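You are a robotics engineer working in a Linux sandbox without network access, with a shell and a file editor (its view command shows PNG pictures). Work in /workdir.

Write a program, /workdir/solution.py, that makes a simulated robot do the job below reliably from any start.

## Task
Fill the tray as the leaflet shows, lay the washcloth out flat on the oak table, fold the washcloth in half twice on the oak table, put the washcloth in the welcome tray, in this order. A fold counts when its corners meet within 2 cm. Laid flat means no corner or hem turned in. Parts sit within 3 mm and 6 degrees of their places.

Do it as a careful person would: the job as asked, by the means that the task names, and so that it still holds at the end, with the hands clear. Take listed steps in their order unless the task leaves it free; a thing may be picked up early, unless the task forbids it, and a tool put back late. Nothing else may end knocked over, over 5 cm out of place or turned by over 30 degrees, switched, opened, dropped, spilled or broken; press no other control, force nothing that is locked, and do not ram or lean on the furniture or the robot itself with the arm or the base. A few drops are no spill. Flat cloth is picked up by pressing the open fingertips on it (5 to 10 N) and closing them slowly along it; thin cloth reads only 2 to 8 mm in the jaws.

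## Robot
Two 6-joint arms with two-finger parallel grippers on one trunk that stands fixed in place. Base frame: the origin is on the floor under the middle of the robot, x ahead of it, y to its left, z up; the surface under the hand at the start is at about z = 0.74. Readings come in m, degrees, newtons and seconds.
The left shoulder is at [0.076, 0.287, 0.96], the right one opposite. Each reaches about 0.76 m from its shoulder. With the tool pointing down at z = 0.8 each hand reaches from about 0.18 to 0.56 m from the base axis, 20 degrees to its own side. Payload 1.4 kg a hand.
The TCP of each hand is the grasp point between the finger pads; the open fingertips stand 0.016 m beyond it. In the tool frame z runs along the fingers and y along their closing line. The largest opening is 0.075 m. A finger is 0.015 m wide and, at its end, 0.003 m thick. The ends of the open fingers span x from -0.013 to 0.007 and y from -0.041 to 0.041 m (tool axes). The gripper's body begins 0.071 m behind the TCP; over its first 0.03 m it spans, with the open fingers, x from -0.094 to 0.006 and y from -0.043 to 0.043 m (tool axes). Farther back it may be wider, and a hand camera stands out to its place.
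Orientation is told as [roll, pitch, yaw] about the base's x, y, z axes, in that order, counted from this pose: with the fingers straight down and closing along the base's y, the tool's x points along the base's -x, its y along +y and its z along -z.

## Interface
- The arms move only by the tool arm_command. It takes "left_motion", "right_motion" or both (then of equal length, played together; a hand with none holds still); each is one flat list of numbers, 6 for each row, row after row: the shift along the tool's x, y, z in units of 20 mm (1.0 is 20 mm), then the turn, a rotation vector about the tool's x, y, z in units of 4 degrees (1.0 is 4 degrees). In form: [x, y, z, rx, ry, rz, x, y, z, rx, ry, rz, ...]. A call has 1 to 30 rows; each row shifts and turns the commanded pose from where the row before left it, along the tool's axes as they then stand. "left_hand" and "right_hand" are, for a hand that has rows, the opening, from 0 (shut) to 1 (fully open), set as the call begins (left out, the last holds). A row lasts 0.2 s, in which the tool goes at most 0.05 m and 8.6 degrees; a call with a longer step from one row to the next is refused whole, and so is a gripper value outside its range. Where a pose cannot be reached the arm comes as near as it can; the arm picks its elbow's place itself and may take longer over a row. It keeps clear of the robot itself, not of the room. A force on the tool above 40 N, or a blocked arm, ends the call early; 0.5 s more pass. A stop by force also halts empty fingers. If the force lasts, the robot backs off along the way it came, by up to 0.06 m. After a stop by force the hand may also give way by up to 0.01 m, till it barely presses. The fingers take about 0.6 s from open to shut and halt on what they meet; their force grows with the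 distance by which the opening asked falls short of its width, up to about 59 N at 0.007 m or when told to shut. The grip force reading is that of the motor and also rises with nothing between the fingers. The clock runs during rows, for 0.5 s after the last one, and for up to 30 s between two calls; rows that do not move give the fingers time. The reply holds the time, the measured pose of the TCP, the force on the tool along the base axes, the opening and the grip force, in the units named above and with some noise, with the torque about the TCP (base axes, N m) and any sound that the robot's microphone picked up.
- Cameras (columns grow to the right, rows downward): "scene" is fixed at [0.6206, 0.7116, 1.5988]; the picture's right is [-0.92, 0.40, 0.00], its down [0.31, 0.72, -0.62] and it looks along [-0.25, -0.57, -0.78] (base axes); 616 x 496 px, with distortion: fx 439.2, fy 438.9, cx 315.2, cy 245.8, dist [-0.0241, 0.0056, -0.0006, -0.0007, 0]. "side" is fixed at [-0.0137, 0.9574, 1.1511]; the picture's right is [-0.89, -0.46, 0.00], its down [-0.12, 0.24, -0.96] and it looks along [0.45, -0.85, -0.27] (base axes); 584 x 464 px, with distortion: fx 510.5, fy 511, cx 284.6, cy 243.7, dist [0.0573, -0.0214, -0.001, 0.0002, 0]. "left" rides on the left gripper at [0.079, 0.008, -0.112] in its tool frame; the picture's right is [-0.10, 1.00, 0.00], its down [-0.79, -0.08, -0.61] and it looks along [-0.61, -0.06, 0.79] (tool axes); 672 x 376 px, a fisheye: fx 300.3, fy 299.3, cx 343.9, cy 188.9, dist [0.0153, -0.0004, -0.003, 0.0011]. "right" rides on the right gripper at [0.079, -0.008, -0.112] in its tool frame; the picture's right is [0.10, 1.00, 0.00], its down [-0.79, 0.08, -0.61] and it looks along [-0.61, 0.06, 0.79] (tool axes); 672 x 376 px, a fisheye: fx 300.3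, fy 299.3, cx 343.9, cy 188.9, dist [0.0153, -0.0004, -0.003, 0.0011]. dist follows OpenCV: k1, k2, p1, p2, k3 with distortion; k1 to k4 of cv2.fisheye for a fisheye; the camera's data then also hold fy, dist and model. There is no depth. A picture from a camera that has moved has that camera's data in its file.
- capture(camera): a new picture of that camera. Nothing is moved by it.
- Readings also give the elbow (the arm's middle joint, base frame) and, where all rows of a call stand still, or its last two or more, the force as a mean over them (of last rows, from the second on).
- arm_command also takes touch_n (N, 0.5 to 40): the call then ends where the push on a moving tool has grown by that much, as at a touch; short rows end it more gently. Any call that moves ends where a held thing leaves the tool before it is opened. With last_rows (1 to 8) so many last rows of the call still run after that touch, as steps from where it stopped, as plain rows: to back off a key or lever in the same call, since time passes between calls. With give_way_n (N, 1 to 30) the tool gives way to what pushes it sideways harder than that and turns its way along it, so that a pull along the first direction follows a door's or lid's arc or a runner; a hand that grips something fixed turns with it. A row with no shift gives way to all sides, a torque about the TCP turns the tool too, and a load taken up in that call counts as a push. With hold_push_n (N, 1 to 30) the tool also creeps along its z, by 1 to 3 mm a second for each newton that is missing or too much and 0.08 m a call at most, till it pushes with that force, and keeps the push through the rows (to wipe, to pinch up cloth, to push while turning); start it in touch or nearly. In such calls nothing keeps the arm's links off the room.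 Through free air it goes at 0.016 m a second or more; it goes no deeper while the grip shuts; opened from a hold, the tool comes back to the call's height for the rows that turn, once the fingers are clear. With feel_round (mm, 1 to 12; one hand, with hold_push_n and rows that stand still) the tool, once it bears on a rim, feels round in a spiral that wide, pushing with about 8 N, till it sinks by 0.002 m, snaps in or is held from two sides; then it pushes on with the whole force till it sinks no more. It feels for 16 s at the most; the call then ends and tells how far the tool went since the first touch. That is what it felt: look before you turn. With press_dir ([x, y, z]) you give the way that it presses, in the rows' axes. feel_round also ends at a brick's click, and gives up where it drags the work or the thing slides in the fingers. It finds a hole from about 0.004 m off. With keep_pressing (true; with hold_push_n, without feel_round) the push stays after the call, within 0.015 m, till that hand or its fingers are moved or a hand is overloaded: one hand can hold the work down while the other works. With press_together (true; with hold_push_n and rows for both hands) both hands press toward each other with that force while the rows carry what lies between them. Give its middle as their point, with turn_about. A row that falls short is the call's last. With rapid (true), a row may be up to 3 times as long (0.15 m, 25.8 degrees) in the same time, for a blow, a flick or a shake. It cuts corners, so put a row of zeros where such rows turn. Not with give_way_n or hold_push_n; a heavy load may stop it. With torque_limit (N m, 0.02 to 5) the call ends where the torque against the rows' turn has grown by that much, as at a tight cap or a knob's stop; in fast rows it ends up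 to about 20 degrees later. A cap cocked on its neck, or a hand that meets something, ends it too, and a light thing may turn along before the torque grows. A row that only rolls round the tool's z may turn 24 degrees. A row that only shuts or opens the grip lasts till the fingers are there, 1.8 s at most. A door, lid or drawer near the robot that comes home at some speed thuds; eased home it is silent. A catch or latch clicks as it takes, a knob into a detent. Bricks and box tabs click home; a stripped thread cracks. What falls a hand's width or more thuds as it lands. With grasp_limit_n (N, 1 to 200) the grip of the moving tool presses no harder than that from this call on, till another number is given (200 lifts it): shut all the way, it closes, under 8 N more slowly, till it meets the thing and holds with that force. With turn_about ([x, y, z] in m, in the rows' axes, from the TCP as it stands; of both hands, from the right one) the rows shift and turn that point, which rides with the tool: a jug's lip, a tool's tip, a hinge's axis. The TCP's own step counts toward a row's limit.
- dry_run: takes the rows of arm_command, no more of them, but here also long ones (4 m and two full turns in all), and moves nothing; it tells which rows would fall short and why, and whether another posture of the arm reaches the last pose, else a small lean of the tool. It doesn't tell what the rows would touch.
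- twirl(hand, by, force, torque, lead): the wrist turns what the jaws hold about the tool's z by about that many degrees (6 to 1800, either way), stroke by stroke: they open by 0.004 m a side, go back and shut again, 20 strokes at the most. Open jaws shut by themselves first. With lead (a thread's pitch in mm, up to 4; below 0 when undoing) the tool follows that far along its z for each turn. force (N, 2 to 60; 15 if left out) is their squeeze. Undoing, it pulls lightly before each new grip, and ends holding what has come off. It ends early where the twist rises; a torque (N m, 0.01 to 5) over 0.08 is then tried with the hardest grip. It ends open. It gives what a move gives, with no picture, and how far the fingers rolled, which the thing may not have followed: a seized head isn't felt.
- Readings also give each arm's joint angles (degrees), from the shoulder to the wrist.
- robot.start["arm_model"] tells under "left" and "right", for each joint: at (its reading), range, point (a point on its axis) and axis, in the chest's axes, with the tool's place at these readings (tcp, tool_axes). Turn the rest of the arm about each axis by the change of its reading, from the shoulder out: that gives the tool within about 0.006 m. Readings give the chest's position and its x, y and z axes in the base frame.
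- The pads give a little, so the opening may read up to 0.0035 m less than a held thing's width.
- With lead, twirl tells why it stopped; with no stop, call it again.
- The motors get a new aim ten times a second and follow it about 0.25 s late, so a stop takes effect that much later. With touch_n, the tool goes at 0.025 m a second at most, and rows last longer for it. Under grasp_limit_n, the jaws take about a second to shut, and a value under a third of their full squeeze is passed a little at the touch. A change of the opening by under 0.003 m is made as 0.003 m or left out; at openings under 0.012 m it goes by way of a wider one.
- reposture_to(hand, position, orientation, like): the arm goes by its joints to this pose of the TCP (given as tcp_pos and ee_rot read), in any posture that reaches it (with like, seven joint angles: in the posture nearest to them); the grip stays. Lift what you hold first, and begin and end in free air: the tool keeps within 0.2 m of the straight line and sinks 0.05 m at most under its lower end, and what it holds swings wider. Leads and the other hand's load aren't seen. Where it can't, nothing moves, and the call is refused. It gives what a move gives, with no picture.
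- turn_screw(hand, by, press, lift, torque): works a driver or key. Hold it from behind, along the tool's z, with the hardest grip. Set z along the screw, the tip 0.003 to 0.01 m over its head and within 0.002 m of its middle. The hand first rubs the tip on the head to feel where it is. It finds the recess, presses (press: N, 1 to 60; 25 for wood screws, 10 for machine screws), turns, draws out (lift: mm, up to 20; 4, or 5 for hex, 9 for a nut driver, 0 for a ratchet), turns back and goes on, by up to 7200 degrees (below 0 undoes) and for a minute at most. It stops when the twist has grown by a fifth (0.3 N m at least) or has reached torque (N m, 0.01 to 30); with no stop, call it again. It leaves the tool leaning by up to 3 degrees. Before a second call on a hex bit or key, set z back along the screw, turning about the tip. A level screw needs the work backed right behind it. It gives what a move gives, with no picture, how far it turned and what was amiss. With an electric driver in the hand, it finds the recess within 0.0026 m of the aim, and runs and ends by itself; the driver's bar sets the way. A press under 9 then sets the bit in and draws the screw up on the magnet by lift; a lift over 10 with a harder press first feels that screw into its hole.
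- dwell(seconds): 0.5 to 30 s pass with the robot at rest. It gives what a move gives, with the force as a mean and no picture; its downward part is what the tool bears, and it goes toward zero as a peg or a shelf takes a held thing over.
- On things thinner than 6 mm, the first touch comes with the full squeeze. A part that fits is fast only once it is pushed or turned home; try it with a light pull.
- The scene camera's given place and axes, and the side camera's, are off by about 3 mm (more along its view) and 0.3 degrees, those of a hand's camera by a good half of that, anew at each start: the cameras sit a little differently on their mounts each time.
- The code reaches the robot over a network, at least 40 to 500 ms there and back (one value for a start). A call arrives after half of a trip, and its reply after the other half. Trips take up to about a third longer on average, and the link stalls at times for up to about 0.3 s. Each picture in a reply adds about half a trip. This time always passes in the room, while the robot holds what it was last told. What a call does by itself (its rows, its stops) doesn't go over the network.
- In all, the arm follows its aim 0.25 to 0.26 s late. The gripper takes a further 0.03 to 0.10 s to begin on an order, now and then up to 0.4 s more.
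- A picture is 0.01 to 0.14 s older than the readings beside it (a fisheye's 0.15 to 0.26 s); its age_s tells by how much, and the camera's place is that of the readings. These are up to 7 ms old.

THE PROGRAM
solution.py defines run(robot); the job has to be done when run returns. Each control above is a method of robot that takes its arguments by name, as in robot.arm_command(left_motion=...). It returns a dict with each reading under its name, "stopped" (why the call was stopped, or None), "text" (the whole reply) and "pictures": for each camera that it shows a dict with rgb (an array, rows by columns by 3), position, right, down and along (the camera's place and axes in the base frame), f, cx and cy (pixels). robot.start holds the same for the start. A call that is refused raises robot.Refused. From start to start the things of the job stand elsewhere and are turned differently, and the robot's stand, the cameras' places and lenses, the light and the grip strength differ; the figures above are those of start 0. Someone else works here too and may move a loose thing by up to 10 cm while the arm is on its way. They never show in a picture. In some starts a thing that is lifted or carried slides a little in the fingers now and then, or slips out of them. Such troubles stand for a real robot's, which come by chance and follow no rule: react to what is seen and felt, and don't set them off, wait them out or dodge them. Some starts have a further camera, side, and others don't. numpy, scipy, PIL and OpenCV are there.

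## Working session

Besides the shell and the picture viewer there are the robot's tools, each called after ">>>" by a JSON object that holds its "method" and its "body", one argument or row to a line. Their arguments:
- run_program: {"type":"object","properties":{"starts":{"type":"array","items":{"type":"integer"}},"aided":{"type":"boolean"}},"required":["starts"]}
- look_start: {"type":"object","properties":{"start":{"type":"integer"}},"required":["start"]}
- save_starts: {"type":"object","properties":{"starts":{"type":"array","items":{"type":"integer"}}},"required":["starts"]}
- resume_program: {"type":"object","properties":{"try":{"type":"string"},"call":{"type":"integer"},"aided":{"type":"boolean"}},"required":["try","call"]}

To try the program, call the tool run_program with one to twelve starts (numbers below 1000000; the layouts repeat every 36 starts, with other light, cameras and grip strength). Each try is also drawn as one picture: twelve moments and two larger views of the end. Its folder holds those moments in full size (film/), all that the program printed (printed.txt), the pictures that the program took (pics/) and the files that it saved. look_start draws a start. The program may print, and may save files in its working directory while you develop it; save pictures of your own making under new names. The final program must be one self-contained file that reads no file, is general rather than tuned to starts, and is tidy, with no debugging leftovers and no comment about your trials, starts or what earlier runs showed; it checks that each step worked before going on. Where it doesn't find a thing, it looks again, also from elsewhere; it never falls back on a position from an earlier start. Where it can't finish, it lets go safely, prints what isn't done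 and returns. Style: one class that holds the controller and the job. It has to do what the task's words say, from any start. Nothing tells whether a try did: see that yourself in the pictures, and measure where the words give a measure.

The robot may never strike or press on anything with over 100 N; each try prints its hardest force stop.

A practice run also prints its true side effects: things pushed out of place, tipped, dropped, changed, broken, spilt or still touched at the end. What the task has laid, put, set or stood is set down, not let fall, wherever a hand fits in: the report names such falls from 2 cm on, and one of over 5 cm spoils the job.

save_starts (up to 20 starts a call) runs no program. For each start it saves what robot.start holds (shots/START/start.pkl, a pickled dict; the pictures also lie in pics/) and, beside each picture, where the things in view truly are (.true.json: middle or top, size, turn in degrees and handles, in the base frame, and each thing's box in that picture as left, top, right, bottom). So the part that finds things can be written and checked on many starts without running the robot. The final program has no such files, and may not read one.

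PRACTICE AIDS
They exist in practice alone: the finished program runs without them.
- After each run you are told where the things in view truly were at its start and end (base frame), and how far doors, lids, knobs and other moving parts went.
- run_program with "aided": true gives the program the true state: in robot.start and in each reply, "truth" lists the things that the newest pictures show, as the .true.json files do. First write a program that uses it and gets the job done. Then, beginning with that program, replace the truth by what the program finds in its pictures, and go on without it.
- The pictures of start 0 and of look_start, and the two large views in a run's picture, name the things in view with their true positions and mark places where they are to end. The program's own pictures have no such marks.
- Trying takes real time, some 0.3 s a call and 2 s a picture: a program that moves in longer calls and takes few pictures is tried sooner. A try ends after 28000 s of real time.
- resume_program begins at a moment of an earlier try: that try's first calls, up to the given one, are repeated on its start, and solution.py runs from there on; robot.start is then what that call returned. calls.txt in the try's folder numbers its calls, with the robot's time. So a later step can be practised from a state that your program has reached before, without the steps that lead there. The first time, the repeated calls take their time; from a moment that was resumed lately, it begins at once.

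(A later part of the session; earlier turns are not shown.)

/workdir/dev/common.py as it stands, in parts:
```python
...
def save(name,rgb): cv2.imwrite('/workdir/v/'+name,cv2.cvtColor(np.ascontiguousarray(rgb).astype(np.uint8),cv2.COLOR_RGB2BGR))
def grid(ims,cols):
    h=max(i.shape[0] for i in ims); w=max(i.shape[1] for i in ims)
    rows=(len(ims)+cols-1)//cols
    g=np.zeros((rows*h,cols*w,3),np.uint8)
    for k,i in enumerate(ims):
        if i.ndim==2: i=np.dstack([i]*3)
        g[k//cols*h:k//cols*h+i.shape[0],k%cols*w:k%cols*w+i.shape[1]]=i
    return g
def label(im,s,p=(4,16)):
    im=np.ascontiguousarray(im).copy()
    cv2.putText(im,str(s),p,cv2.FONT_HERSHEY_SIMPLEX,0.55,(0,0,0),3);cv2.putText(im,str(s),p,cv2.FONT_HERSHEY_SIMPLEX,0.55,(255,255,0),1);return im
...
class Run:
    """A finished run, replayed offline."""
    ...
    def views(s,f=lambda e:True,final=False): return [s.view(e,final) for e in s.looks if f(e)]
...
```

```bash
cd /workdir; cat dev/src/c_sight.py
```

```text
    # ------------------------------------------------------------------ cameras

    @staticmethod
    def given_axes(picture):
        return Rotation.from_matrix(np.array([picture["right"], picture["down"], picture["along"]]).T).as_matrix()

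    def camera_pose(self, hand, place, axes):
        offset, facing_axes = self.mount[hand]
        return place + axes @ offset, axes @ facing_axes

    def view_of(self, camera, picture):
        """A picture with its camera's true pose and a mask of the pixels that show the room."""
        view = dict(picture, camera=camera, place=np.array(picture["position"]), axes=self.given_axes(picture))
        view["free"] = np.ones(picture["rgb"].shape[:2], bool)
        if camera in HANDS:
            offset, facing_axes = self.mount[camera]
            tool_axes = view["axes"] @ facing_axes.T
            view["q"] = self.solve(camera, view["place"] - tool_axes @ offset, tool_axes)
            view["tool"] = self.true_pose(camera, view["q"])
            view["place"], view["axes"] = self.camera_pose(camera, *view["tool"])
            view["free"] = self.free_pixels(camera, view.setdefault("width", self.width(camera)))
        return view

    def look(self, camera):
        return self.view_of(camera, self.robot.capture(camera=camera)["pictures"][camera])

    def free_pixels(self, hand, width):
        """Pixels of a hand's camera that lie inside its lens circle and beside its gripper."""
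        lens = self.robot.start["pictures"][hand]
        view = dict(lens, place=self.mount[hand][0], axes=self.mount[hand][1])
        free = np.zeros(lens["rgb"].shape[:2], np.uint8)
        cv2.circle(free, (int(lens["cx"]), int(lens["cy"])), 322, 1, -1)
        blade = np.array([[0.007, 0.004, 0.014], [0.009, 0.008, -0.02], [0.010, 0.026, -0.06], [0.010, 0.029, -0.072],
                          [-0.07, 0.02, -0.072], [-0.07, 0, -0.07], [-0.02, 0, 0], [-0.007, 0, 0.016], [0.005, 0, 0.017]])
        for side in (-1, 1):
            outline = self.project(view, (blade + [0, width / 2, 0]) * [1, side, 1])
            cv2.fillPoly(free, [np.round(outline).astype(np.int32)], 0)
        cv2.rectangle(free, (150, 272), (550, free.shape[0]), 0, -1)
        return cv2.erode(free, np.ones((9, 9), np.uint8)) > 0

    @staticmethod
    def project(view, points):
        """Pixels of points in the room."""
        local = (np.asarray(points, float) - view["place"]) @ view["axes"]
        x, y, z, k = local[..., 0], local[..., 1], local[..., 2], view["dist"]
        if view["model"] == "fisheye":
            r = np.hypot(x, y) + 1e-12
            angle = np.arctan2(r, z)
            a2 = angle * angle
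            scale = angle * (1 + a2 * (k[0] + a2 * (k[1] + a2 * (k[2] + a2 * k[3])))) / r
            x, y = x * scale, y * scale
        else:
            x, y = x / np.maximum(z, 1e-3), y / np.maximum(z, 1e-3)
            r2 = np.minimum(x * x + y * y, 2)
            scale = 1 + r2 * (k[0] + r2 * (k[1] + r2 * k[4]))
            x, y = (x * scale + 2 * k[2] * x * y + k[3] * (r2 + 2 * x * x),
                    y * scale + k[2] * (r2 + 2 * y * y) + 2 * k[3] * x * y)
        return np.stack([view["f"] * x + view["cx"], view["fy"] * y + view["cy"]], -1)

    @staticmethod
    def rays(view, pixels):
        """Unit directions in the room of pixels."""
        flat = np.asarray(pixels, float).reshape(-1, 1, 2)
        lens = np.array([[view["f"], 0, view["cx"]], [0, view["fy"], view["cy"]], [0, 0, 1]])
        undo = cv2.fisheye.undistortPoints if view["model"] == "fisheye" else cv2.undistortPoints
        plane = undo(flat, lens, np.array(view["dist"], float))[:, 0]
        return (unit(np.c_[plane, np.ones(len(plane))]) @ view["axes"].T).reshape(np.shape(pixels)[:-1] + (3,))

    def on_level(self, view, pixels, z):
        """Points at height z that pixels show."""
        rays = self.rays(view, pixels)
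        return view["place"] + rays * ((z - view["place"][2]) / np.minimum(rays[..., 2:], -1e-3))

    @staticmethod
    def sample(image, pixels):
        """Interpolated values of an image at pixels of any shape; zero outside it."""
        shape = pixels.shape[:-1]
        flat = pixels.reshape(-1, 2).astype(np.float32)
        grid = np.resize(flat, (-(-len(flat) // 1024), 1024, 2))
        values = cv2.remap(image.astype(np.float32, copy=False), grid, None, cv2.INTER_LINEAR)
        return values.reshape((-1,) + image.shape[2:])[:len(flat)].reshape(shape + image.shape[2:])

    @staticmethod
    def level_grid(low, high, z, cell):
        """Points of a level raster; the first index runs along x, the second along y."""
        x, y = np.meshgrid(np.arange(low[0], high[0], cell), np.arange(low[1], high[1], cell), indexing="ij")
        return np.stack([x, y, np.full_like(x, z)], -1)

    def tints(self, view):
        """Per pixel: redness, blueness and brightness, as logarithms relative to the oak."""
        if "tints" not in view:
            log = np.log(cv2.GaussianBlur(view["rgb"].astype(np.float32), (0, 0), 0.7) + 6)
            tints = np.dstack([log[..., 0] - log[..., 1], log[..., 2] - log[..., 1], log[..., 1]])
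            pixels = self.project(view, self.level_grid((0.25, -0.45), (0.7, 0.6), TABLE, 0.01))
            found = self.sample(tints, pixels)[self.sample(view["free"], pixels) > 0.99]
            oak = found[(abs(found[:, 0] - 0.17) < 0.17) & (abs(found[:, 1] + 0.32) < 0.2) & (found[:, 2] > 4)]
            if len(oak) < 20:
                oak = np.array([[0.17, -0.32, 5.1]])
            oak = oak[oak[:, 2] >= np.percentile(oak[:, 2], 40)]
            view["tints"] = tints - np.median(oak, 0).astype(np.float32)
        return view["tints"]

    # ------------------------------------------------------------------ the tray, and the arms' flaws

    def tray_points(self, local, tray=None):
        """Points of the tray's frame in the room."""
        x, y, yaw = self.tray if tray is None else tray
        return np.asarray(local, float) @ turn([0, 0, yaw]).T + [x, y, TABLE]

    @staticmethod
    def tray_edges():
        """Points on the edges of the tray's top, their directions off the top, and which are its outline."""
        points, normals, outer = [], [], []
        for (middle, half_x, half_y), sign, step in (((0, 0.1497, 0.1046), 1, 0.006), (BAY, -1, 0.006), (RECESS, -1, 0.004)):
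            for nx, ny in ((1, 0), (-1, 0), (0, 1), (0, -1)):
                run = half_y if nx else half_x
                for t in np.linspace(0.004 - run, run - 0.004, int(2 * run / step)):
                    points.append([middle + nx * half_x + abs(ny) * t, ny * half_y + abs(nx) * t, TRAY_TOP])
                    normals.append([sign * nx, sign * ny, 0])
                    outer.append(sign > 0)
        for y, out in itertools.product(HOLE_Y, toward(np.arange(24) * 15.0)):
            points.append(HOLE_R * out + [HOLE_X, y, TRAY_TOP])
            normals.append(-out)
            outer.append(False)
        return np.array(points), np.array(normals, float), np.array(outer)

    @staticmethod
    def slopes(view, blur):
        """Gradients of brightness and of redness, relative to the local level."""
        image = cv2.GaussianBlur(view["rgb"].astype(np.float32), (0, 0), blur)
        level = cv2.GaussianBlur(image, (0, 0), 6) + 8
        slope = np.stack([cv2.Sobel(image, cv2.CV_32F, 1, 0), cv2.Sobel(image, cv2.CV_32F, 0, 1)], -2) / (8 * level[..., None, :])
        return [slope @ np.float32(mix) * view["free"][..., None] for mix in ([0.4, 0.45, 0.15], [1.3, -1.7, -0.1])]

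    def edge_pixels(self, view, points, normals, tangents):
        """Pixels of edge points and the unit normals of those edges in the picture."""
        pixels = self.project(view, points)
        along = self.project(view, points + 1e-3 * tangents) - pixels
        across = unit(along[:, ::-1] * [1, -1])
        off = self.project(view, points + 1e-3 * normals) - pixels
        return pixels, across * np.sign((off * across).sum(1))[:, None]

    @staticmethod
    def peaks(response, offsets):
        """Offset and strength of the best ridge in each column; strength 0 where it lies at an end."""
        best = (response * np.exp(-0.5 * (offsets[:, None] / offsets[-1]) ** 2)).argmax(0)
        height = response[best, np.arange(response.shape[1])]
        weight = np.clip(response - 0.6 * height, 0, None) * (abs(offsets[:, None] - offsets[best]) <= 1.5)
        inside = (best > 0) & (best < len(offsets) - 1)
        return (weight * offsets[:, None]).sum(0) / (weight.sum(0) + 1e-9), height * inside

    def fit_to_tray(self, view, search=0.0, leeway=(0.015, 0.1)):
        """The camera pose under which the tray's edges match the picture, or None.

        search is how many degrees to hunt around first; leeway is the trust in the given pose (m, rad).
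        """
        local, normals, outer = self.tray_edges()
        points, normals = self.tray_points(local), normals @ turn([0, 0, self.tray[2]]).T
        tangents = np.cross(normals, UP)
        against_table = outer & (((view["place"] - points) * normals).sum(1) < 0.01)
        fit = dict(view)

        def response(slopes, pixels, across):
            bright, red = (-(self.sample(slope, pixels) * across).sum(-1) for slope in slopes)
            return np.where(against_table, red, bright)

        if search:
            slopes, best = self.slopes(view, 2.0), -np.inf
            angles = np.radians(np.arange(-search, search + 0.1, 0.5))
            for roll in np.radians(np.arange(-(search // 3), search // 3 + 1) * 2):
                trial = dict(view, axes=view["axes"] @ turn([0, 0, roll]))
                pixels, across = self.edge_pixels(trial, points, normals, tangents)
                du, dv = ((self.project(dict(trial, axes=trial["axes"] @ turn(d)), points) - pixels) / 0.01
                          for d in ([0.01, 0, 0], [0, 0.01, 0]))
                shifted = pixels + angles[:, None, None, None] * du + angles[:, None, None] * dv
                score = np.tanh(response(slopes, shifted, across) / 0.05).sum(-1)
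                if score.max() > best:
                    i, j = np.unravel_index(score.argmax(), score.shape)
                    best, fit["axes"] = score.max(), trial["axes"] @ turn([angles[i], angles[j], 0])
        slopes = self.slopes(view, 0.8)
        prior = np.diag(np.repeat(leeway, 3) ** -2.0)
        for reach in (7, 5, 4, 3, 2.5, 2, 2):
            pixels, across = self.edge_pixels(fit, points, normals, tangents)
            offsets = np.arange(-reach, reach + 0.01, 0.25)
            miss, strength = self.peaks(response(slopes, pixels + offsets[:, None, None] * across, across), offsets)
            seen = self.sample(view["free"], pixels) > 0.99
            usable = seen & (strength > 0.025)
            effect = np.stack([((self.project(dict(fit, place=fit["place"] + d[:3], axes=turn(d[3:]) @ fit["axes"]), points)
                                 - pixels) * across).sum(1) / 1e-4 for d in np.eye(6) * 1e-4], 1)
            drift = np.r_[fit["place"] - view["place"], twist(fit["axes"] @ view["axes"].T)]
            weight = usable * 2.0
            for _ in range(6):
                information = effect.T @ (effect * weight[:, None])
                change = np.linalg.solve(information + prior, effect.T @ (weight * miss) - prior @ drift)
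                rest = miss - effect @ change
                weight = 2 * usable / (1 + (4 * rest / reach) ** 2)
            fit["place"], fit["axes"] = fit["place"] + change[:3], turn(change[3:]) @ fit["axes"]
        fit["information"], fit["matched"], fit["seen"] = information, (usable & (abs(rest) < 1)).sum(), seen.sum()
        return fit if fit["matched"] > max(70, 0.45 * fit["seen"]) else None

    def spot_tray(self, view):
        """Rough x, y and yaw of the tray from its colour and its dark holes, or None."""
        cell = 0.005
        grid = self.level_grid((0.1, -0.65), (0.85, 0.35), TABLE + TRAY_TOP, cell)
        pixels = self.project(view, grid)
        red, blue, bright = np.moveaxis(self.sample(self.tints(view), pixels), -1, 0)
        seen = self.sample(view["free"], pixels) > 0.99
        teak = (red > 0.16) & (red < 0.62) & (blue < -0.03) & (bright > -1.7)
        oak = (abs(red) < 0.1) & (abs(blue) < 0.15) & (bright > -0.6)
        x, y = np.meshgrid(np.arange(-44, 45) * cell, np.arange(-44, 45) * cell, indexing="ij")
        best = (0.3, None)
        for yaw in np.radians(np.arange(-30, 31, 3)):
            beyond = np.maximum(abs(x * np.cos(yaw) + y * np.sin(yaw)) - TRAY_HALF[0], abs(y * np.cos(yaw) - x * np.sin(yaw)) - TRAY_HALF[1])
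            inside, ring = np.float32(beyond < 0), np.float32((beyond > 0.005) & (beyond < 0.035))
            score = (cv2.filter2D(np.float32(teak & seen) - np.float32(oak & seen), -1, inside / inside.sum())
                     + cv2.filter2D(np.float32(oak & seen) - np.float32(teak & seen), -1, 0.5 * ring / ring.sum()))
            if score.max() > best[0]:
                best = score.max(), np.r_[grid.reshape(-1, 3)[score.argmax(), :2], yaw]
        return best[1]

    def learn_from(self, view, search=0.0):
        """Fit a hand's picture to the tray and keep it for the calibration."""
        fit = self.fit_to_tray(view, search)
        if fit is not None:
            spread = 4 * np.linalg.inv(fit["information"] + np.eye(6)) + np.diag([0.0005] * 3 + [0.0012] * 3) ** 2
            frame = turn([0, 0, self.tray[2]])
            self.sightings.append(dict(
                hand=view["camera"], q=view["q"], place=frame.T @ (fit["place"] - self.tray_points([0, 0, 0])),
                axes=frame.T @ fit["axes"], weight=np.linalg.cholesky(np.linalg.inv(spread)).T))
        return fit

    def calibrate(self):
        """The flaws of both arms and the tray's pose that best explain all sightings of the tray."""
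        count = len(FLAW_MEAN)
        groups = {hand: {key: np.array([s[key] for s in self.sightings if s["hand"] == hand])
                         for key in ("q", "place", "axes", "weight")} for hand in HANDS}

        def residuals(x):
            parts = [x[3:]]
            for k, (hand, group) in enumerate(groups.items()):
                if len(group["q"]):
                    flaw = FLAW_MEAN + FLAW_SPREAD * x[3 + k * count:3 + (k + 1) * count]
                    place, axes = self.camera_pose(hand, *self.true_pose(hand, group["q"], flaw))
                    seen_axes = turn([0, 0, x[2]]) @ group["axes"]
                    miss = np.c_[self.tray_points(group["place"], x[:3]) - place, twist(seen_axes @ axes.transpose(0, 2, 1))]
                    parts.append((group["weight"] @ miss[..., None]).ravel())
            return np.concatenate(parts)

        start = np.concatenate([self.tray] + [(self.flaw[hand] - FLAW_MEAN) / FLAW_SPREAD for hand in HANDS])
        scale = np.r_[0.005, 0.005, 0.01, np.ones(2 * count)]
        x = optimize.least_squares(residuals, start, x_scale=scale, loss="soft_l1", f_scale=2.5, max_nfev=12).x
        self.tray = x[:3]
        for k, hand in enumerate(HANDS):
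            self.flaw[hand] = FLAW_MEAN + FLAW_SPREAD * x[3 + k * count:3 + (k + 1) * count]
```

```bash
cd /workdir; cat dev/src/d_plan.py dev/src/e_reach.py; cat dev/build.py dev/devtools.py dev/common.py dev/exp/lib.py
```

```text
    # ------------------------------------------------------------------ keeping clear

    def body(self, hand, q, width):
        """Centres and radii of balls that cover the hand and the arm at these joint readings."""
        place, axes = self.true_pose(hand, q)
        shoulder, elbow, end, wrist = self.chain(hand, q)[2]
        finger = FINGER + [0, width / 2, 0]
        local = np.concatenate([finger, finger * [1, -1, 1], BALLS[:, :3]])
        points = place[..., None, :] + local @ np.swapaxes(axes, -1, -2)
        links = np.stack([elbow + share * (end - elbow) for share in (0, 0.25, 0.5, 0.75, 1)], -2)
        return np.concatenate([points, links], -2), np.r_[np.zeros(2 * len(finger)), BALLS[:, 3], np.full(5, 0.045)]

    def gap(self, points, skip=()):
        """Distance from points to the table and to what stands on it."""
        height = points[..., 2] - TABLE
        gaps = [height - self.clutter]
        if "table" in skip:
            gaps = [np.full_like(height, 1.0)]
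        if self.tray is not None and "tray" not in skip:
            local = (points - self.tray_points([0, 0, 0])) @ turn([0, 0, self.tray[2]])
            gaps.append(np.maximum((abs(local[..., :2]) - TRAY_HALF).max(-1), height - TRAY_TOP))
        for name, thing in self.things.items():
            if name not in skip:
                for x, y, radius, top in thing["posts"]:
                    gaps.append(np.maximum(size(points[..., :2] - (x, y)) - radius, points[..., 2] - top))
        return np.min(gaps, 0)

    def room(self, hand, q, width=None, skip=()):
        """Free distance round an arm at these joint readings; below zero where it touches or cannot go."""
        points, radii = self.body(hand, q, self.width(hand) if width is None else width)
        gaps = np.minimum(self.gap(points, skip), np.maximum(points[..., 0] - MOUNT_FRONT, points[..., 2] - MOUNT_TOP))
        for arm in self.arm.values():
            pedestal = np.maximum(size(points[..., :2] - arm["base"][:2]) - 0.06, points[..., 2] - arm["base"][2] - 0.05)
            gaps = np.minimum(gaps, pedestal)
        room = (gaps - radii).min(-1)
        if "arm" not in skip:
            other = OTHER[hand]
            room = np.minimum(room, self.apart((points, radii), self.body(other, self.joints(other), self.width(other))) - 0.02)
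        return np.minimum(room, (self.slack(hand, q) - 1.5) / 100)

    @staticmethod
    def apart(one, other):
        """Least distance between two bodies."""
        coarse = np.r_[1, 9, 16, 24, 30, 32, 36, 38:49]
        spans = size(one[0][..., coarse, None, :] - other[0][..., None, coarse, :])
        return (spans - one[1][coarse, None] - other[1][coarse]).min((-1, -2))

    def route(self, hand, goal, step=0.04, below=0.0, skip=()):
        """A free joint track to a posture, arching over what is in the way; None if there is none."""
        start = self.solve(hand, *self.aim[hand])
        share = np.linspace(0, 1, 41)[:, None]
        arch = np.sin(np.pi * share) ** 0.7
        for rise, fold, swing in itertools.product((0, 0.12, 0.25, 0.4, 0.6), (0, -0.3, 0.3), (0, -0.4)):
            track = start + share * (goal - start) + arch * [swing, -rise, fold, 0, 0, 0]
            room = self.room(hand, track, skip=skip)
            place, axes = self.true_pose(hand, track)
            if below:
                room = np.minimum(room, self.gap(place - below * UP, skip) - 0.01)
            if room[-1] > -0.005 and room.min() >= min(0.02, room[0] - 0.002, room[-1] - 0.002):
                spin = np.degrees(size(twist(axes[1:] @ axes[:-1].transpose(0, 2, 1))))
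                rows = np.r_[0, np.cumsum(np.maximum(size(np.diff(place, axis=0)) / step, spin / min(7.5, 250 * step)) + 1e-6)]
                marks = np.linspace(0, rows[-1], int(rows[-1]) + 2)[1:]
                return np.stack([np.interp(marks, rows, joint) for joint in track.T], 1)
        return None

    def travel(self, hand, goal, grip=None, **options):
        """Take an arm to a posture through free air."""
        track = self.route(hand, goal, **options)
        if track is None and not np.allclose(self.joints(OTHER[hand]), self.rest(OTHER[hand]), atol=0.1):
            self.park(OTHER[hand])
            track = self.route(hand, goal, **options)
        if track is None:
            raise RuntimeError(f"no free way for the {hand} arm")
        if self.play({hand: track}, None if grip is None else {hand: grip}):
            raise RuntimeError(f"the {hand} arm was stopped on its way")

    def rest(self, hand):
        """The posture in which an arm is out of the way."""
        side = self.arm[hand]["side"]
        return self.solve(hand, np.array([0.25, -0.5 * side, 1.02]), facing(-45 * side, -10))

    def park(self, hand):
        if not np.allclose(self.joints(hand), self.rest(hand), atol=0.1):
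            track = self.route(hand, self.rest(hand))
            if track is None or self.play({hand: track}):
                raise RuntimeError(f"the {hand} arm cannot get out of the way")

    # ------------------------------------------------------------------ choosing where to look from

    def vantage(self, hand, points, distance, slant=0.0, unlike=(), width=JAW, count=2500):
        """A posture whose camera shows the points from about this far and this many degrees off the vertical.

        unlike holds earlier views to differ from. Returns the posture and the share of the points that it shows.
        """
        points = np.asarray(points, float).reshape(-1, 3)
        middle, dice = points.mean(0), self.dice
        offset, facing_axes = self.mount[hand]
        lens = dict(self.robot.start["pictures"][hand], place=np.zeros(3), axes=np.eye(3))
        free = cv2.erode(np.pad(self.free_pixels(hand, width).astype(np.uint8), 1), np.ones((25, 25), np.uint8))[1:-1, 1:-1]
        pixels = dice.permutation(np.argwhere(free[::4, ::4]))[:count, ::-1] * 4.0
        out = heading(middle - self.arm[hand]["base"])
        tilt = facing(out, dice.uniform(-60, 25, count), dice.uniform(-35, 35, count))
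        axes = tilt @ turn(dice.uniform(-2, 2, count)[:, None] * UP)
        sight = ((axes @ facing_axes) @ self.rays(lens, pixels)[..., None])[..., 0]
        far = dice.uniform(0.85, 1.5, count)
        q = self.joints_for(hand, middle - sight * (distance * far)[:, None] - axes @ offset, axes)
        cost = abs(np.degrees(np.arccos(-sight[:, 2])) - slant) / 40 + abs(np.log(far)) * 1.5
        cost += abs(q - self.joints(hand)).max(1) * 0.1
        for view in unlike:
            cost += np.clip(1 - size(sight - unit(middle - view["place"])) / 0.6, 0, 1)
            if view["camera"] == hand:
                cost += 0.5 * np.clip(1 - abs(q[:, 5] - view["q"][5]), 0, 1)
        usable = self.slack(hand, q) > 4
        if not usable.any():
            return None, 0.0
        q, cost = q[usable], cost[usable]
        place, axes = self.camera_pose(hand, *self.true_pose(hand, q))
        shown = self.sample(free, self.project(dict(lens, place=place[:, None], axes=axes), points)).mean(1)
        order = np.argsort(cost - 6 * shown)[:150]
        order = order[self.room(hand, q[order], width, skip=["arm"]) > 0.02]
        return (q[order[0]], shown[order[0]]) if len(order) else (None, 0.0)

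    def observe(self, hand, points, distance, slant=0.0, unlike=()):
        """Take a hand's camera to where it shows the points, and look; None if there is no such place."""
        q, shown = self.vantage(hand, points, distance, slant, unlike)
        if shown < 0.3:
            return None
        self.travel(hand, q, JAW)
        return self.look(hand)

    def find_tray(self):
        """Rough pose of the tray, from the first pictures or else from a look round."""
        views = [self.view_of(name, picture) for name, picture in self.robot.start["pictures"].items() if name != "side"]
        views.sort(key=lambda view: view["camera"] != "scene")
        for view in views:
            self.tray = self.spot_tray(view)
            if self.tray is not None:
                return
        for hand, y in (("right", -0.25), ("left", 0.1), ("right", -0.45)):
            view = self.observe(hand, self.level_grid((0.25, y - 0.2), (0.66, y + 0.21), TABLE, 0.1), 0.45, 15)
            self.tray = view and self.spot_tray(view)
            if self.tray is not None:
                return
        raise RuntimeError("the tray is not to be seen")

    def get_bearings(self):
        """Look at the tray from many postures of each arm, to learn where it is and how the arms err."""
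        self.find_tray()
        views = []
        for hand in ("right", "left"):
            self.park(OTHER[hand])
            fitted = []
            for attempt in range(12):
                outline = self.tray_points([[x, y, TRAY_TOP] for x in (-0.14, 0, 0.14) for y in (-0.1, 0, 0.1)])
                view = self.observe(hand, outline, (0.3, 0.22)[attempt % 2], (20, 35, 10)[attempt % 3], fitted)
                if view is None:
                    continue
                if not self.sightings:
                    rough = self.spot_tray(view)
                    self.tray = self.tray if rough is None else rough
                if self.learn_from(view, 3 if fitted else 7) is not None:
                    self.calibrate()
                    fitted.append(view)
                if len(fitted) == 6:
                    break
            else:
                raise RuntimeError(f"the {hand} camera cannot make out the tray")
            views += fitted
        return [self.view_of(view["camera"], view) for view in views]

    def eased(self, hand, place, axes, width=0.02, skip=("table", "arm")):
        """The least tilt of these tool axes with which a hand is comfortable at a place."""
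        tilts = np.array([lean * toward(way) for lean in range(0, 76, 5) for way in range(0, 360, 30)])
        options = turn(np.radians(tilts)) @ axes
        q = self.joints_for(hand, np.asarray(place, float), options)
        cost = size(tilts) + 4 * np.clip(10 - self.slack(hand, q), 0, None) + 1000 * (self.room(hand, q, width, skip) < 0.008)
        return options[cost.argmin()]

    def bearing(self, hand, q, force):
        """Joint aims with which the tool, held up at these readings, pushes with this force."""
        tips = [place + TIP * axes[..., 2] for place, axes, *_ in (self.chain(hand, q), self.chain(hand, q + 1e-4 * np.eye(6)))]
        return q + (tips[1] - tips[0]) @ force / 1e-4 / STIFFNESS
import glob,sys
src=''.join(open(f).read() for f in sorted(glob.glob('/workdir/dev/src/*.py')))
open('/workdir/dev/job.py','w').write(src)
if len(sys.argv)>1:
    if sys.argv[1]!='final': src+='\n\n'+open('/workdir/dev/devtools.py').read()+'\n\n'+open('/workdir/dev/exp/lib.py').read()+'\n\n'+open('/workdir/dev/exp/'+sys.argv[1]+'.py').read()
    open('/workdir/solution.py','w').write(src)
    compile(src,'solution.py','exec')
import pickle, time, traceback


RESUME = None


class Spy:
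    """Development only: logs every call."""

    def __init__(self, robot):
        self.inner, self.start, self.log, self.calls = robot, robot.start, [], 0
        self.truth = {}
        self.note(robot.start)

    def note(self, reply):
        fresh = {t["name"] + (" top" if "top" in t else ""): t for t in reply.get("truth") or []}
        self.truth.update(fresh)
        return fresh

    def __getattr__(self, name):
        def call(**args):
            self.calls += 1
            try:
                reply = getattr(self.inner, name)(**args)
            except Exception as error:
                self.log.append(dict(n=self.calls, kind=name, args=args, error=str(error)))
                raise
            self.log.append(dict(n=self.calls, kind=name, args=args, truth=self.note(reply),
                                 reply={k: v for k, v in reply.items() if k not in ("pictures", "truth", "arm_model")}))
            return reply
        call.__name__ = name
        return self.inner.Refused if name == "Refused" else call


class Dev(Housekeeper):
    def __init__(self, robot):
        spy = Spy(robot)
        self.spy, self.tag = spy, ""
        self.notes = open("notes.txt", "w")
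        self.first_truth = robot.start.get("truth")
        super().__init__(spy)

    def say(self, *what):
        text = " ".join(np.array2string(w, precision=4, suppress_small=True, max_line_width=200) if isinstance(w, np.ndarray)
                        else f"{w:.4g}" if isinstance(w, float) else str(w) for w in what)
        print(f"[{self.spy.calls} t={self.now['t']:.0f}]", text, file=self.notes, flush=True)

    def look(self, camera):
        view = super().look(camera)
        self.spy.log[-1].update(tag=self.tag, flaw={h: f.copy() for h, f in self.flaw.items()}, width=view.get("width"),
                                tray=None if self.tray is None else np.array(self.tray), camera=camera)
        return view

    def play(self, tracks, grip=None, **options):
        result = super().play(tracks, grip, **options)
        self.spy.log[-1].update(tag=self.tag, aim=dict(self.aim), pose={h: self.pose(h) for h in HANDS})
        return result

    def own(self, p):
        T = [t for t in self.first_truth if t["name"] == "welcome tray" and "top" in t][0]["top"]
        return self.tray_points(np.array(p, float) - [T[0] + 0.047, T[1], TABLE])

    def corners(self, camera="scene"):
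        self.look(camera)
        return self.own(self.spy.truth["washcloth"]["own_corners"])

    def state(self, hand, what=""):
        p, R = self.pose(hand)
        self.say(what, hand, "pos", p, "aim-read", (self.aim[hand][0] - self.reading(hand)[0]) * 1000, "F", np.array(self.now[hand + "_ft_force"]),
                 "w", self.width(hand) * 1000, "gf", self.now[hand + "_grip_force"], self.now["stopped"])

    def dump(self):
        state = {k: v for k, v in self.__dict__.items() if k not in ("robot", "spy", "notes", "now")}
        pickle.dump(dict(log=self.spy.log, state=state, start={k: v for k, v in self.spy.start.items()}), open("log.pkl", "wb"))
        print("cpu", round(time.process_time(), 1), "t", self.now["t"], "calls", self.spy.calls)

    def restore(self, run, call):
        old = pickle.load(open(f"/workdir/runs/{run}/log.pkl", "rb"))
        self.spy.start = old["start"]
        self.spy.truth = {}
        for key in ("arm", "mount", "flaw", "tray", "sightings", "things", "clutter", "first_truth"):
            setattr(self, key, old["state"][key])
        self.aim = dict([e for e in old["log"] if e["n"] <= call and "aim" in e][-1]["aim"])
        self.spy.log = [dict(e, kind="old " + e["kind"]) for e in old["log"] if e["n"] <= call]


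def run(robot):
    if RESUME:
        first, now = pickle.load(open(f"/workdir/runs/{RESUME[0]}/log.pkl", "rb"))["start"], robot.start

        class Shim:
            start = first

            def __getattr__(self, name):
                return getattr(robot, name)
        keeper = Dev(Shim())
        keeper.now = now
        keeper.restore(*RESUME)
        keeper.spy.calls = RESUME[1]
    else:
        keeper = Dev(robot)
    try:
        experiment(keeper)
    except Exception:
        print(traceback.format_exc()[-900:])
    finally:
        keeper.dump()
import pickle, json, numpy as np, cv2, glob, os
def start(i): return pickle.load(open(f'/workdir/shots/{i}/start.pkl','rb'))
def truth(i):
    d={}
    for f in sorted(glob.glob(f'/workdir/shots/{i}/pics/*.true.json')):
        for t in json.load(open(f))['things']:
            k=t['name']+(' top' if 'top' in t else '')
            d.setdefault(k,t)
    return d
def save(name,rgb): cv2.imwrite('/workdir/v/'+name,cv2.cvtColor(np.ascontiguousarray(rgb).astype(np.uint8),cv2.COLOR_RGB2BGR))
def grid(ims,cols):
    h=max(i.shape[0] for i in ims); w=max(i.shape[1] for i in ims)
    rows=(len(ims)+cols-1)//cols
    g=np.zeros((rows*h,cols*w,3),np.uint8)
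    for k,i in enumerate(ims):
        if i.ndim==2: i=np.dstack([i]*3)
        g[k//cols*h:k//cols*h+i.shape[0],k%cols*w:k%cols*w+i.shape[1]]=i
    return g
def label(im,s,p=(4,16)):
    im=np.ascontiguousarray(im).copy()
    cv2.putText(im,str(s),p,cv2.FONT_HERSHEY_SIMPLEX,0.55,(0,0,0),3);cv2.putText(im,str(s),p,cv2.FONT_HERSHEY_SIMPLEX,0.55,(255,255,0),1);return im
def pic(run,name):
    b=f'/workdir/runs/{run}/pics/{name}'
    d=json.load(open(b+'.json'))
    for k in ('position','right','down','along','dist'): d[k]=np.array(d[k],float)
    d['rgb']=cv2.cvtColor(cv2.imread(b+'.png'),cv2.COLOR_BGR2RGB)
    return d
def picnames(run,cam=''):
    return sorted(os.path.basename(f)[:-4] for f in glob.glob(f'/workdir/runs/{run}/pics/*{cam}.png'))
class Fake:
    def __init__(s,st): s.start=st
def job(i):
    import job as jb
    return jb.Housekeeper(Fake(start(i)))
np.set_printoptions(linewidth=200,suppress=True,precision=3)
class Run:
    """A finished run, replayed offline."""
    def __init__(s,name):
        import job as jb
        if not os.path.isdir(f'/workdir/runs/{name}'): name=os.path.basename(sorted(glob.glob(f'/workdir/runs/{name}*'))[-1])
        s.name=name; d=pickle.load(open(f'/workdir/runs/{name}/log.pkl','rb')); s.log=d['log']; s.state=d['state']
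        s.H=jb.Housekeeper(Fake(d['start'])); s.H.__dict__.update({k:v for k,v in d['state'].items() if k in ('flaw','tray','things','clutter','sightings','arm','mount')})
        caps=[e for e in s.log if e['kind']=='capture']
        names=sorted(picnames(name),key=lambda n:int(n.split('_')[0]))
        for e,n in zip(caps[::-1],names[::-1]): e['file']=n
        s.looks=[e for e in caps if 'camera' in e]
        T=[t for t in d['start'].get('truth') or [] if t['name']=='welcome tray' and 'top' in t]
        s.true_tray=np.array(T[0]['top'][:2])+[.047,0] if T else None
    def own(s,p,tray=None):
        if s.true_tray is None: s.true_tray=np.array(truth(int(s.name.split('start')[1].split('_')[0])%36)['welcome tray top']['top'][:2])+[.047,0]
        return s.H.tray_points(np.array(p,float)-[*s.true_tray,.74],tray)
    def view(s,e,final=False):
        if isinstance(e,int): e=[x for x in s.looks if x['n']==e][0]
        p=pic(s.name,e['file']); assert e['file'].endswith(e['camera']); p.setdefault('model','pinhole')
        if e['width'] is not None: p['width']=e['width']
        s.H.flaw=s.state['flaw'] if final else e['flaw']
        v=s.H.view_of(e['camera'],p); v['n']=e['n']; v['tag']=e['tag']; v['truth']=e['truth']; return v
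    def views(s,f=lambda e:True,final=False): return [s.view(e,final) for e in s.looks if f(e)]
def mark(H,v,pts,col=(255,255,0),im=None,r=3,k=1):
    im=v['rgb'].copy() if im is None else im
    for p in H.project(v,np.array(pts,float).reshape(-1,3)): cv2.circle(im,(int((p[0]+.5)*k),int((p[1]+.5)*k)),r,col,1)
    return im
def ortho(H,v,c,half,cell,z=0.742):
    g=H.level_grid((c[0]-half,c[1]-half),(c[0]+half-1e-9,c[1]+half-1e-9),z,cell)[::-1,::-1]
    px=H.project(v,g); im=H.sample(v['rgb'],px)*np.where(H.sample(v['free'],px)>.99,1,.3)[...,None]
    return np.ascontiguousarray(im.clip(0,255).astype(np.uint8))
def opix(p,c,half,cell): return (int((c[1]+half-p[1])/cell),int((c[0]+half-p[0])/cell))
def pinch(H, h, c, yaw, pitch, w=0.035, force=9, pics=False, lift=0.03, roll=0, high=0.002):
    R = facing(yaw, pitch, roll)
    p = spot(c, TABLE + high) - TIP * R[:, 2]
    H.travel(h, H.joints_for(h, p + 0.08 * UP, R), w)
    H.move(h, p + 0.012 * UP, step=0.025)
    q = H.joints_for(h, p, R)
    deep = H.bearing(h, q, -force * UP)
    H.play({h: np.array([q, (q + deep) / 2, deep, deep])}); H.state(h, "pressed")
    if pics: H.look(h)
    H.hold_still([h], 2, 0.0); H.state(h, "shut")
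    H.play({h: np.concatenate([[q], H.joints_for(h, p + np.array([[0, 0, lift / 2], [0, 0, lift], [0, 0, lift]]), np.array([R] * 3))])}); H.state(h, "lift")
    if pics: H.look(h)

def both(H, legs, step=0.03, **o):
    paths = {h: [(np.array(l[k]), H.eased(h, l[k], facing(l[2][k], l[3]))) for l in legs] for k, h in enumerate(HANDS)}
    return H.glide(paths, step, **o)

def report(H, what):
    C = H.corners(); H.say(what, H.spy.truth["washcloth"]["lies_open"], C.ravel(), "sides", size(C - np.roll(C, 1, 0)))
    return C

def top(H, c=(0.37, 0.1), half=0.16):
    H.park("right"); H.tag = "cloth"
    H.observe("left", H.level_grid(np.array(c) - half, np.array(c) + half + 0.001, TABLE, half / 2), 0.33, 0); H.tag = ""

def up(H, hands, dz, shift=(0, 0, 0)):
    H.glide({h: [(H.goal(h)[0] + dz * UP + shift, H.eased(h, H.goal(h)[0] + dz * UP + shift, H.goal(h)[1]))] for h in hands}, 0.02)
```

```bash
cd /workdir; cat dev/exp/look1.py dev/exp/c3.py dev/exp/f1.py dev/exp/f2.py dev/exp/p2.py; cat dev/sheet.py dev/zoom.py; ls runs
```

```text
def experiment(H):
    H.tag = "cal"
    H.get_bearings()
    T = H.spy.truth
    tr = T["welcome tray top"]["top"]
    H.say("tray", H.tray, tr, len(H.sightings))
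    c = np.array(T["washcloth"]["centre"])
    area = H.level_grid(c[:2] - 0.16, c[:2] + 0.161, TABLE, 0.08)
    H.tag = "cloth"
    seen = []
    H.park("right")
    for k in range(2):
        seen.append(H.observe("left", area, 0.35, 5, seen))
    for p in T["washcloth"]["own_corners"]:
        H.tag = "corner"
        H.observe("left", H.level_grid(np.array(p[:2]) - 0.05, np.array(p[:2]) + 0.051, p[2], 0.05), 0.2, 10)
    H.park("left")
    H.tag = "leaflet"
    pts = [H.tray_points([0.33 + 0.3 * z, y, z]) for y in (-0.2, 0, 0.2) for z in (0.02, 0.12, 0.25)]
    H.observe("right", pts, 0.35, 75)
    seen = []
    H.tag = "parts"
    for (x0, x1, y0, y1) in ((-0.2, 0.1, -0.22, -0.1), (0.1, 0.3, -0.22, 0.05), (0.1, 0.3, 0.0, 0.3)):
        H.observe("right", H.tray_points(H.level_grid((x0, y0), (x1 + 0.01, y1 + 0.01), 0.03, 0.06)), 0.35, 25)
RESUME = ("010_start0", 42)
def experiment(H):
    y0 = 0.115
    def leg(x, z, half, yl=-45, yr=-40, pitch=0): return ([x, y0 + half, z], [x, y0 - half, z], (yl, yr), pitch)
    both(H, [([0.28, 0.18, 0.92], [0.38, 0.02, 0.92], (-20, 10), 0), leg(0.36, 1.08, 0.11)], rest=1, grip=0.0); H.state("left"); H.state("right")
    both(H, [leg(0.36, 1.08, 0.127)], step=0.01, rest=2); H.state("left"); H.state("right")
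    both(H, [leg(0.52, 1.06, 0.122)], step=0.02, rest=4); H.look("side"); report(H, "far")
    both(H, [leg(0.49, 1.025, 0.122), leg(0.42, 0.97, 0.122), leg(0.30, 0.87, 0.122), leg(0.25, 0.80, 0.122), leg(0.235, 0.762, 0.122)], step=0.025); report(H, "laid")
    H.hold_still(HANDS, 1, 0.06)
    both(H, [leg(0.24, 0.9, 0.14)]); H.look("side"); report(H, "free")
    H.park("right")
    H.tag = "cloth"
    H.observe("left", H.level_grid((0.2, -0.04), (0.53, 0.29), TABLE, 0.08), 0.4, 0)
RESUME = ("011_start0", 56)
def experiment(H):
    C = H.corners()
    src = {"left": C[3], "right": C[2]}; dst = {"left": C[0], "right": C[1]}
    side = {"left": -1, "right": 1}
    P = {}
    for h in HANDS:
        P[h] = src[h] + [0.022, side[h] * 0.018, 0]
        pinch(H, h, P[h], 90 * side[h], 0, 0.06, pics=True, lift=0.015)
    paths = {}
    for h in HANDS:
        end = dst[h] + [-0.022, side[h] * 0.018, 0]
        pts = [P[h] + s * (end - P[h]) for s in (0.1, 0.3, 0.5, 0.7, 0.9, 1.0, 1.0)]
        pts = [spot(p, TABLE + TIP + z) for p, z in zip(pts, (0.05, 0.095, 0.11, 0.09, 0.05, 0.02, 0.008))]
        paths[h] = [(p, H.eased(h, p, facing(90 * side[h]))) for p in pts]
    H.glide({h: paths[h][:3] for h in HANDS}, 0.02); H.look("side")
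    H.glide({h: paths[h][3:] for h in HANDS}, 0.02); H.look("side"); H.state("left"); H.state("right"); report(H, "over"); H.look("left"); H.look("right")
    H.hold_still(HANDS, 1, 0.05); H.look("left"); H.look("right")
    H.glide({h: [(paths[h][-1][0] + 0.1 * UP, None)] for h in HANDS}, 0.02); H.look("side"); C = report(H, "folded")
    H.say("miss", (C[3] - C[0]) * 1000, (C[2] - C[1]) * 1000)
    top(H)
RESUME = ("011_start0", 56)
def up(H, hands, dz):
    H.glide({h: [(H.goal(h)[0] + dz * UP, H.eased(h, H.goal(h)[0] + dz * UP, H.goal(h)[1]))] for h in hands}, 0.02)

def experiment(H):
    C = H.corners()
    src = {"left": C[3], "right": C[2]}
    side = {"left": -1, "right": 1}
    P = {}
    for h in HANDS:
        P[h] = src[h] + [0.017, side[h] * 0.018, 0]
        pinch(H, h, P[h], 90 * side[h], 0, 0.048, lift=0.015)
    C = report(H, "pinched"); dst = {"left": C[0], "right": C[1]}
    paths = {}
    for h in HANDS:
        end = dst[h] + [-0.035, side[h] * 0.018, 0]
        pts = [P[h] + s * (end - P[h]) for s in (0.1, 0.3, 0.5, 0.7, 0.9, 1.0, 1.0)]
        pts = [spot(p, TABLE + TIP + z) for p, z in zip(pts, (0.045, 0.085, 0.10, 0.085, 0.05, 0.025, 0.014))]
        paths[h] = [(p, H.eased(h, p, facing(90 * side[h]))) for p in pts]
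    H.glide(paths, 0.02); H.state("left"); H.state("right"); report(H, "over"); H.look("left"); H.look("right")
    H.hold_still(HANDS, 1, 0.04)
    up(H, HANDS, 0.1); H.look("side"); C = report(H, "folded")
    H.say("miss", (C[3] - C[0]) * 1000, (C[2] - C[1]) * 1000)
    H.park("right")
    h = "left"
    mid = (C[3] + C[0]) / 2 - [0.07, 0, 0]
    pinch(H, h, mid - [0, 0.022, 0], 0, 0, 0.06, pics=True, lift=0.015)
    C = report(H, "pinched")
    start = H.goal(h)[0]; end = (C[2] + C[1]) / 2 - [0.07, -0.04, 0]
    pts = [start + s * (end - start) for s in (0.1, 0.3, 0.5, 0.7, 0.9, 1.0, 1.0)]
    pts = [spot(p, TABLE + TIP + z) for p, z in zip(pts, (0.045, 0.085, 0.10, 0.085, 0.055, 0.03, 0.02))]
    path = [(p, H.eased(h, p, facing(0, 0, 35 * s))) for p, s in zip(pts, (0, 0.2, 0.4, 0.7, 1, 1, 1))]
    H.glide({h: path[:3]}, 0.02); H.look("side")
    H.glide({h: path[3:]}, 0.02); H.state(h); report(H, "over"); H.look(h); H.look("side")
    H.hold_still([h], 1, 0.04); H.look(h)
    up(H, [h], 0.1); H.look("side"); C = report(H, "folded")
    H.say("miss", (C - C.mean(0)).ravel() * 1000)
    top(H, (0.41, 0.02), 0.1)
RESUME = ("013_start0", 76)
def experiment(H):
    C = H.corners()
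    H.park("right")
    h = "left"
    mid = (C[2] + C[1]) / 2 - [0.07, 0, 0]
    pinch(H, h, mid + [0, 0.019, 0], 0, -10, 0.054, pics=True, lift=0.015, roll=3, high=0.003)
    C = report(H, "pinched")
    start = H.goal(h)[0]; end = (C[3] + C[0]) / 2 - [0.07, 0.036, 0]
    pts = [start + s * (end - start) for s in (0.1, 0.3, 0.5, 0.7, 0.9, 1.0, 1.0)]
    pts = [spot(p, TABLE + TIP + z) for p, z in zip(pts, (0.045, 0.085, 0.10, 0.085, 0.055, 0.03, 0.02))]
    path = [(p, H.eased(h, p, facing(0, 0, -40 * s))) for p, s in zip(pts, (0, 0.2, 0.4, 0.7, 1, 1, 1))]
    H.glide({h: path}, 0.02); H.state(h); report(H, "over"); H.look(h)
    H.hold_still([h], 1, 0.04); H.look(h)
    up(H, [h], 0.02, (0, 0.04, 0)); H.look(h)
    up(H, [h], 0.08); H.look("side"); C = report(H, "folded")
    H.say("miss", (C - C.mean(0)).ravel() * 1000)
    c = C.mean(0)
    pinch(H, h, c + [-0.072, -0.14 + 0.02, 0], 0, -5, 0.075, pics=True, lift=0.015, roll=6, high=0.006)
    C = report(H, "pinched")
    bay = H.tray_points([BAY[0], 0, BAY_FLOOR + TIP])
    p0 = H.goal(h)[0]
    pts = [p0 + [-0.02, -0.03, 0.04], bay + [0, 0.15, 0.08], bay + [0, 0.06, 0.08], bay + [0, 0.0, 0.06], bay + [0, -0.04, 0.03], bay + [0, -0.045, 0.008]]
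    path = [(p, H.eased(h, p, facing(0))) for p in pts]
    H.glide({h: path[:3]}, 0.015); H.look("side"); H.look(h); report(H, "hang")
    H.glide({h: path[3:]}, 0.015); H.look("side"); H.look(h); report(H, "in")
    H.hold_still([h], 1, 0.06); H.look(h)
    up(H, [h], 0.1); H.look("side"); C = report(H, "free")
    H.say("miss", (C - C.mean(0)).ravel() * 1000, "bay", bay)
    top(H, bay[:2], 0.1)
import sys
from common import *; from job import *
R=Run(sys.argv[1]);H=R.H
sel=sys.argv[2] if len(sys.argv)>2 else 'True'
cols=int(sys.argv[3]) if len(sys.argv)>3 else 4
ims=[]
for v in R.views(lambda e:eval(sel,dict(e=e,n=e['n'],cam=e['camera'],tag=e['tag']))):
    im=v['rgb']
    if v['camera'] in HANDS: im=im[::-1,::-1]
    if v['camera'] not in HANDS:
        c=H.project(v,np.array([.36,R.H.tray[1]+.3,.85])).astype(int); x=np.clip(c[0]-180,0,im.shape[1]-360);y=np.clip(c[1]-140,0,im.shape[0]-280)
        im=im[y:y+280,x:x+360]
    im=cv2.resize(im,(1800//cols,int(im.shape[0]*1800/cols/im.shape[1])),interpolation=cv2.INTER_AREA)
    ims.append(label(im,f"{v['n']} {v['camera']} {v['tag']}"))
save('a.png',grid(ims,cols))
import sys
from common import *; from job import *
R=Run(sys.argv[1]);H=R.H
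sel=sys.argv[2] if len(sys.argv)>2 else 'True'
ims=[]
for v in R.views(lambda e:e['camera'] in HANDS and eval(sel,dict(e=e,n=e['n'],cam=e['camera'],tag=e['tag']))):
    im=v['rgb'][40:260,200:500][::-1,::-1]
    im=(255*(im/255.)**.7).astype(np.uint8)
    ims.append(label(cv2.resize(im,None,fx=1.3,fy=1.3),f"{v['n']} {v['camera']} {v['tag']}"))
save('a.png',grid(ims,4))
003_start0
004_start0
004_start14
004_start27
005_start0
005_start15
005_start21
005_start24
006_start0
007_start0
008_start0
009_start0
010_start0
011_start0
012_start0
013_start0
014_start0
015_start0
```

View /workdir/start0/pics/000_scene.png

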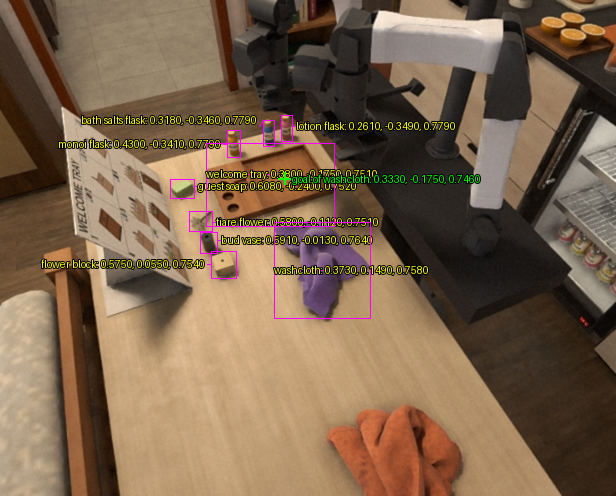

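```bash
cd /workdir/dev; cat > t15.py <<'E'
from common import *; from job import *
ims=[]
for s in (0,21,24,15):
    R=Run(f'005_start{s}');H=R.H
    for v in R.views(lambda e:e['tag']=='leaflet'):
        im=v['rgb']
        ims.append(label(cv2.resize(im[::-1,::-1],None,fx=1.4,fy=1.4),s))
save('a.png',grid(ims,2))
E
python3 t15.py
```

```text
(no output)
```

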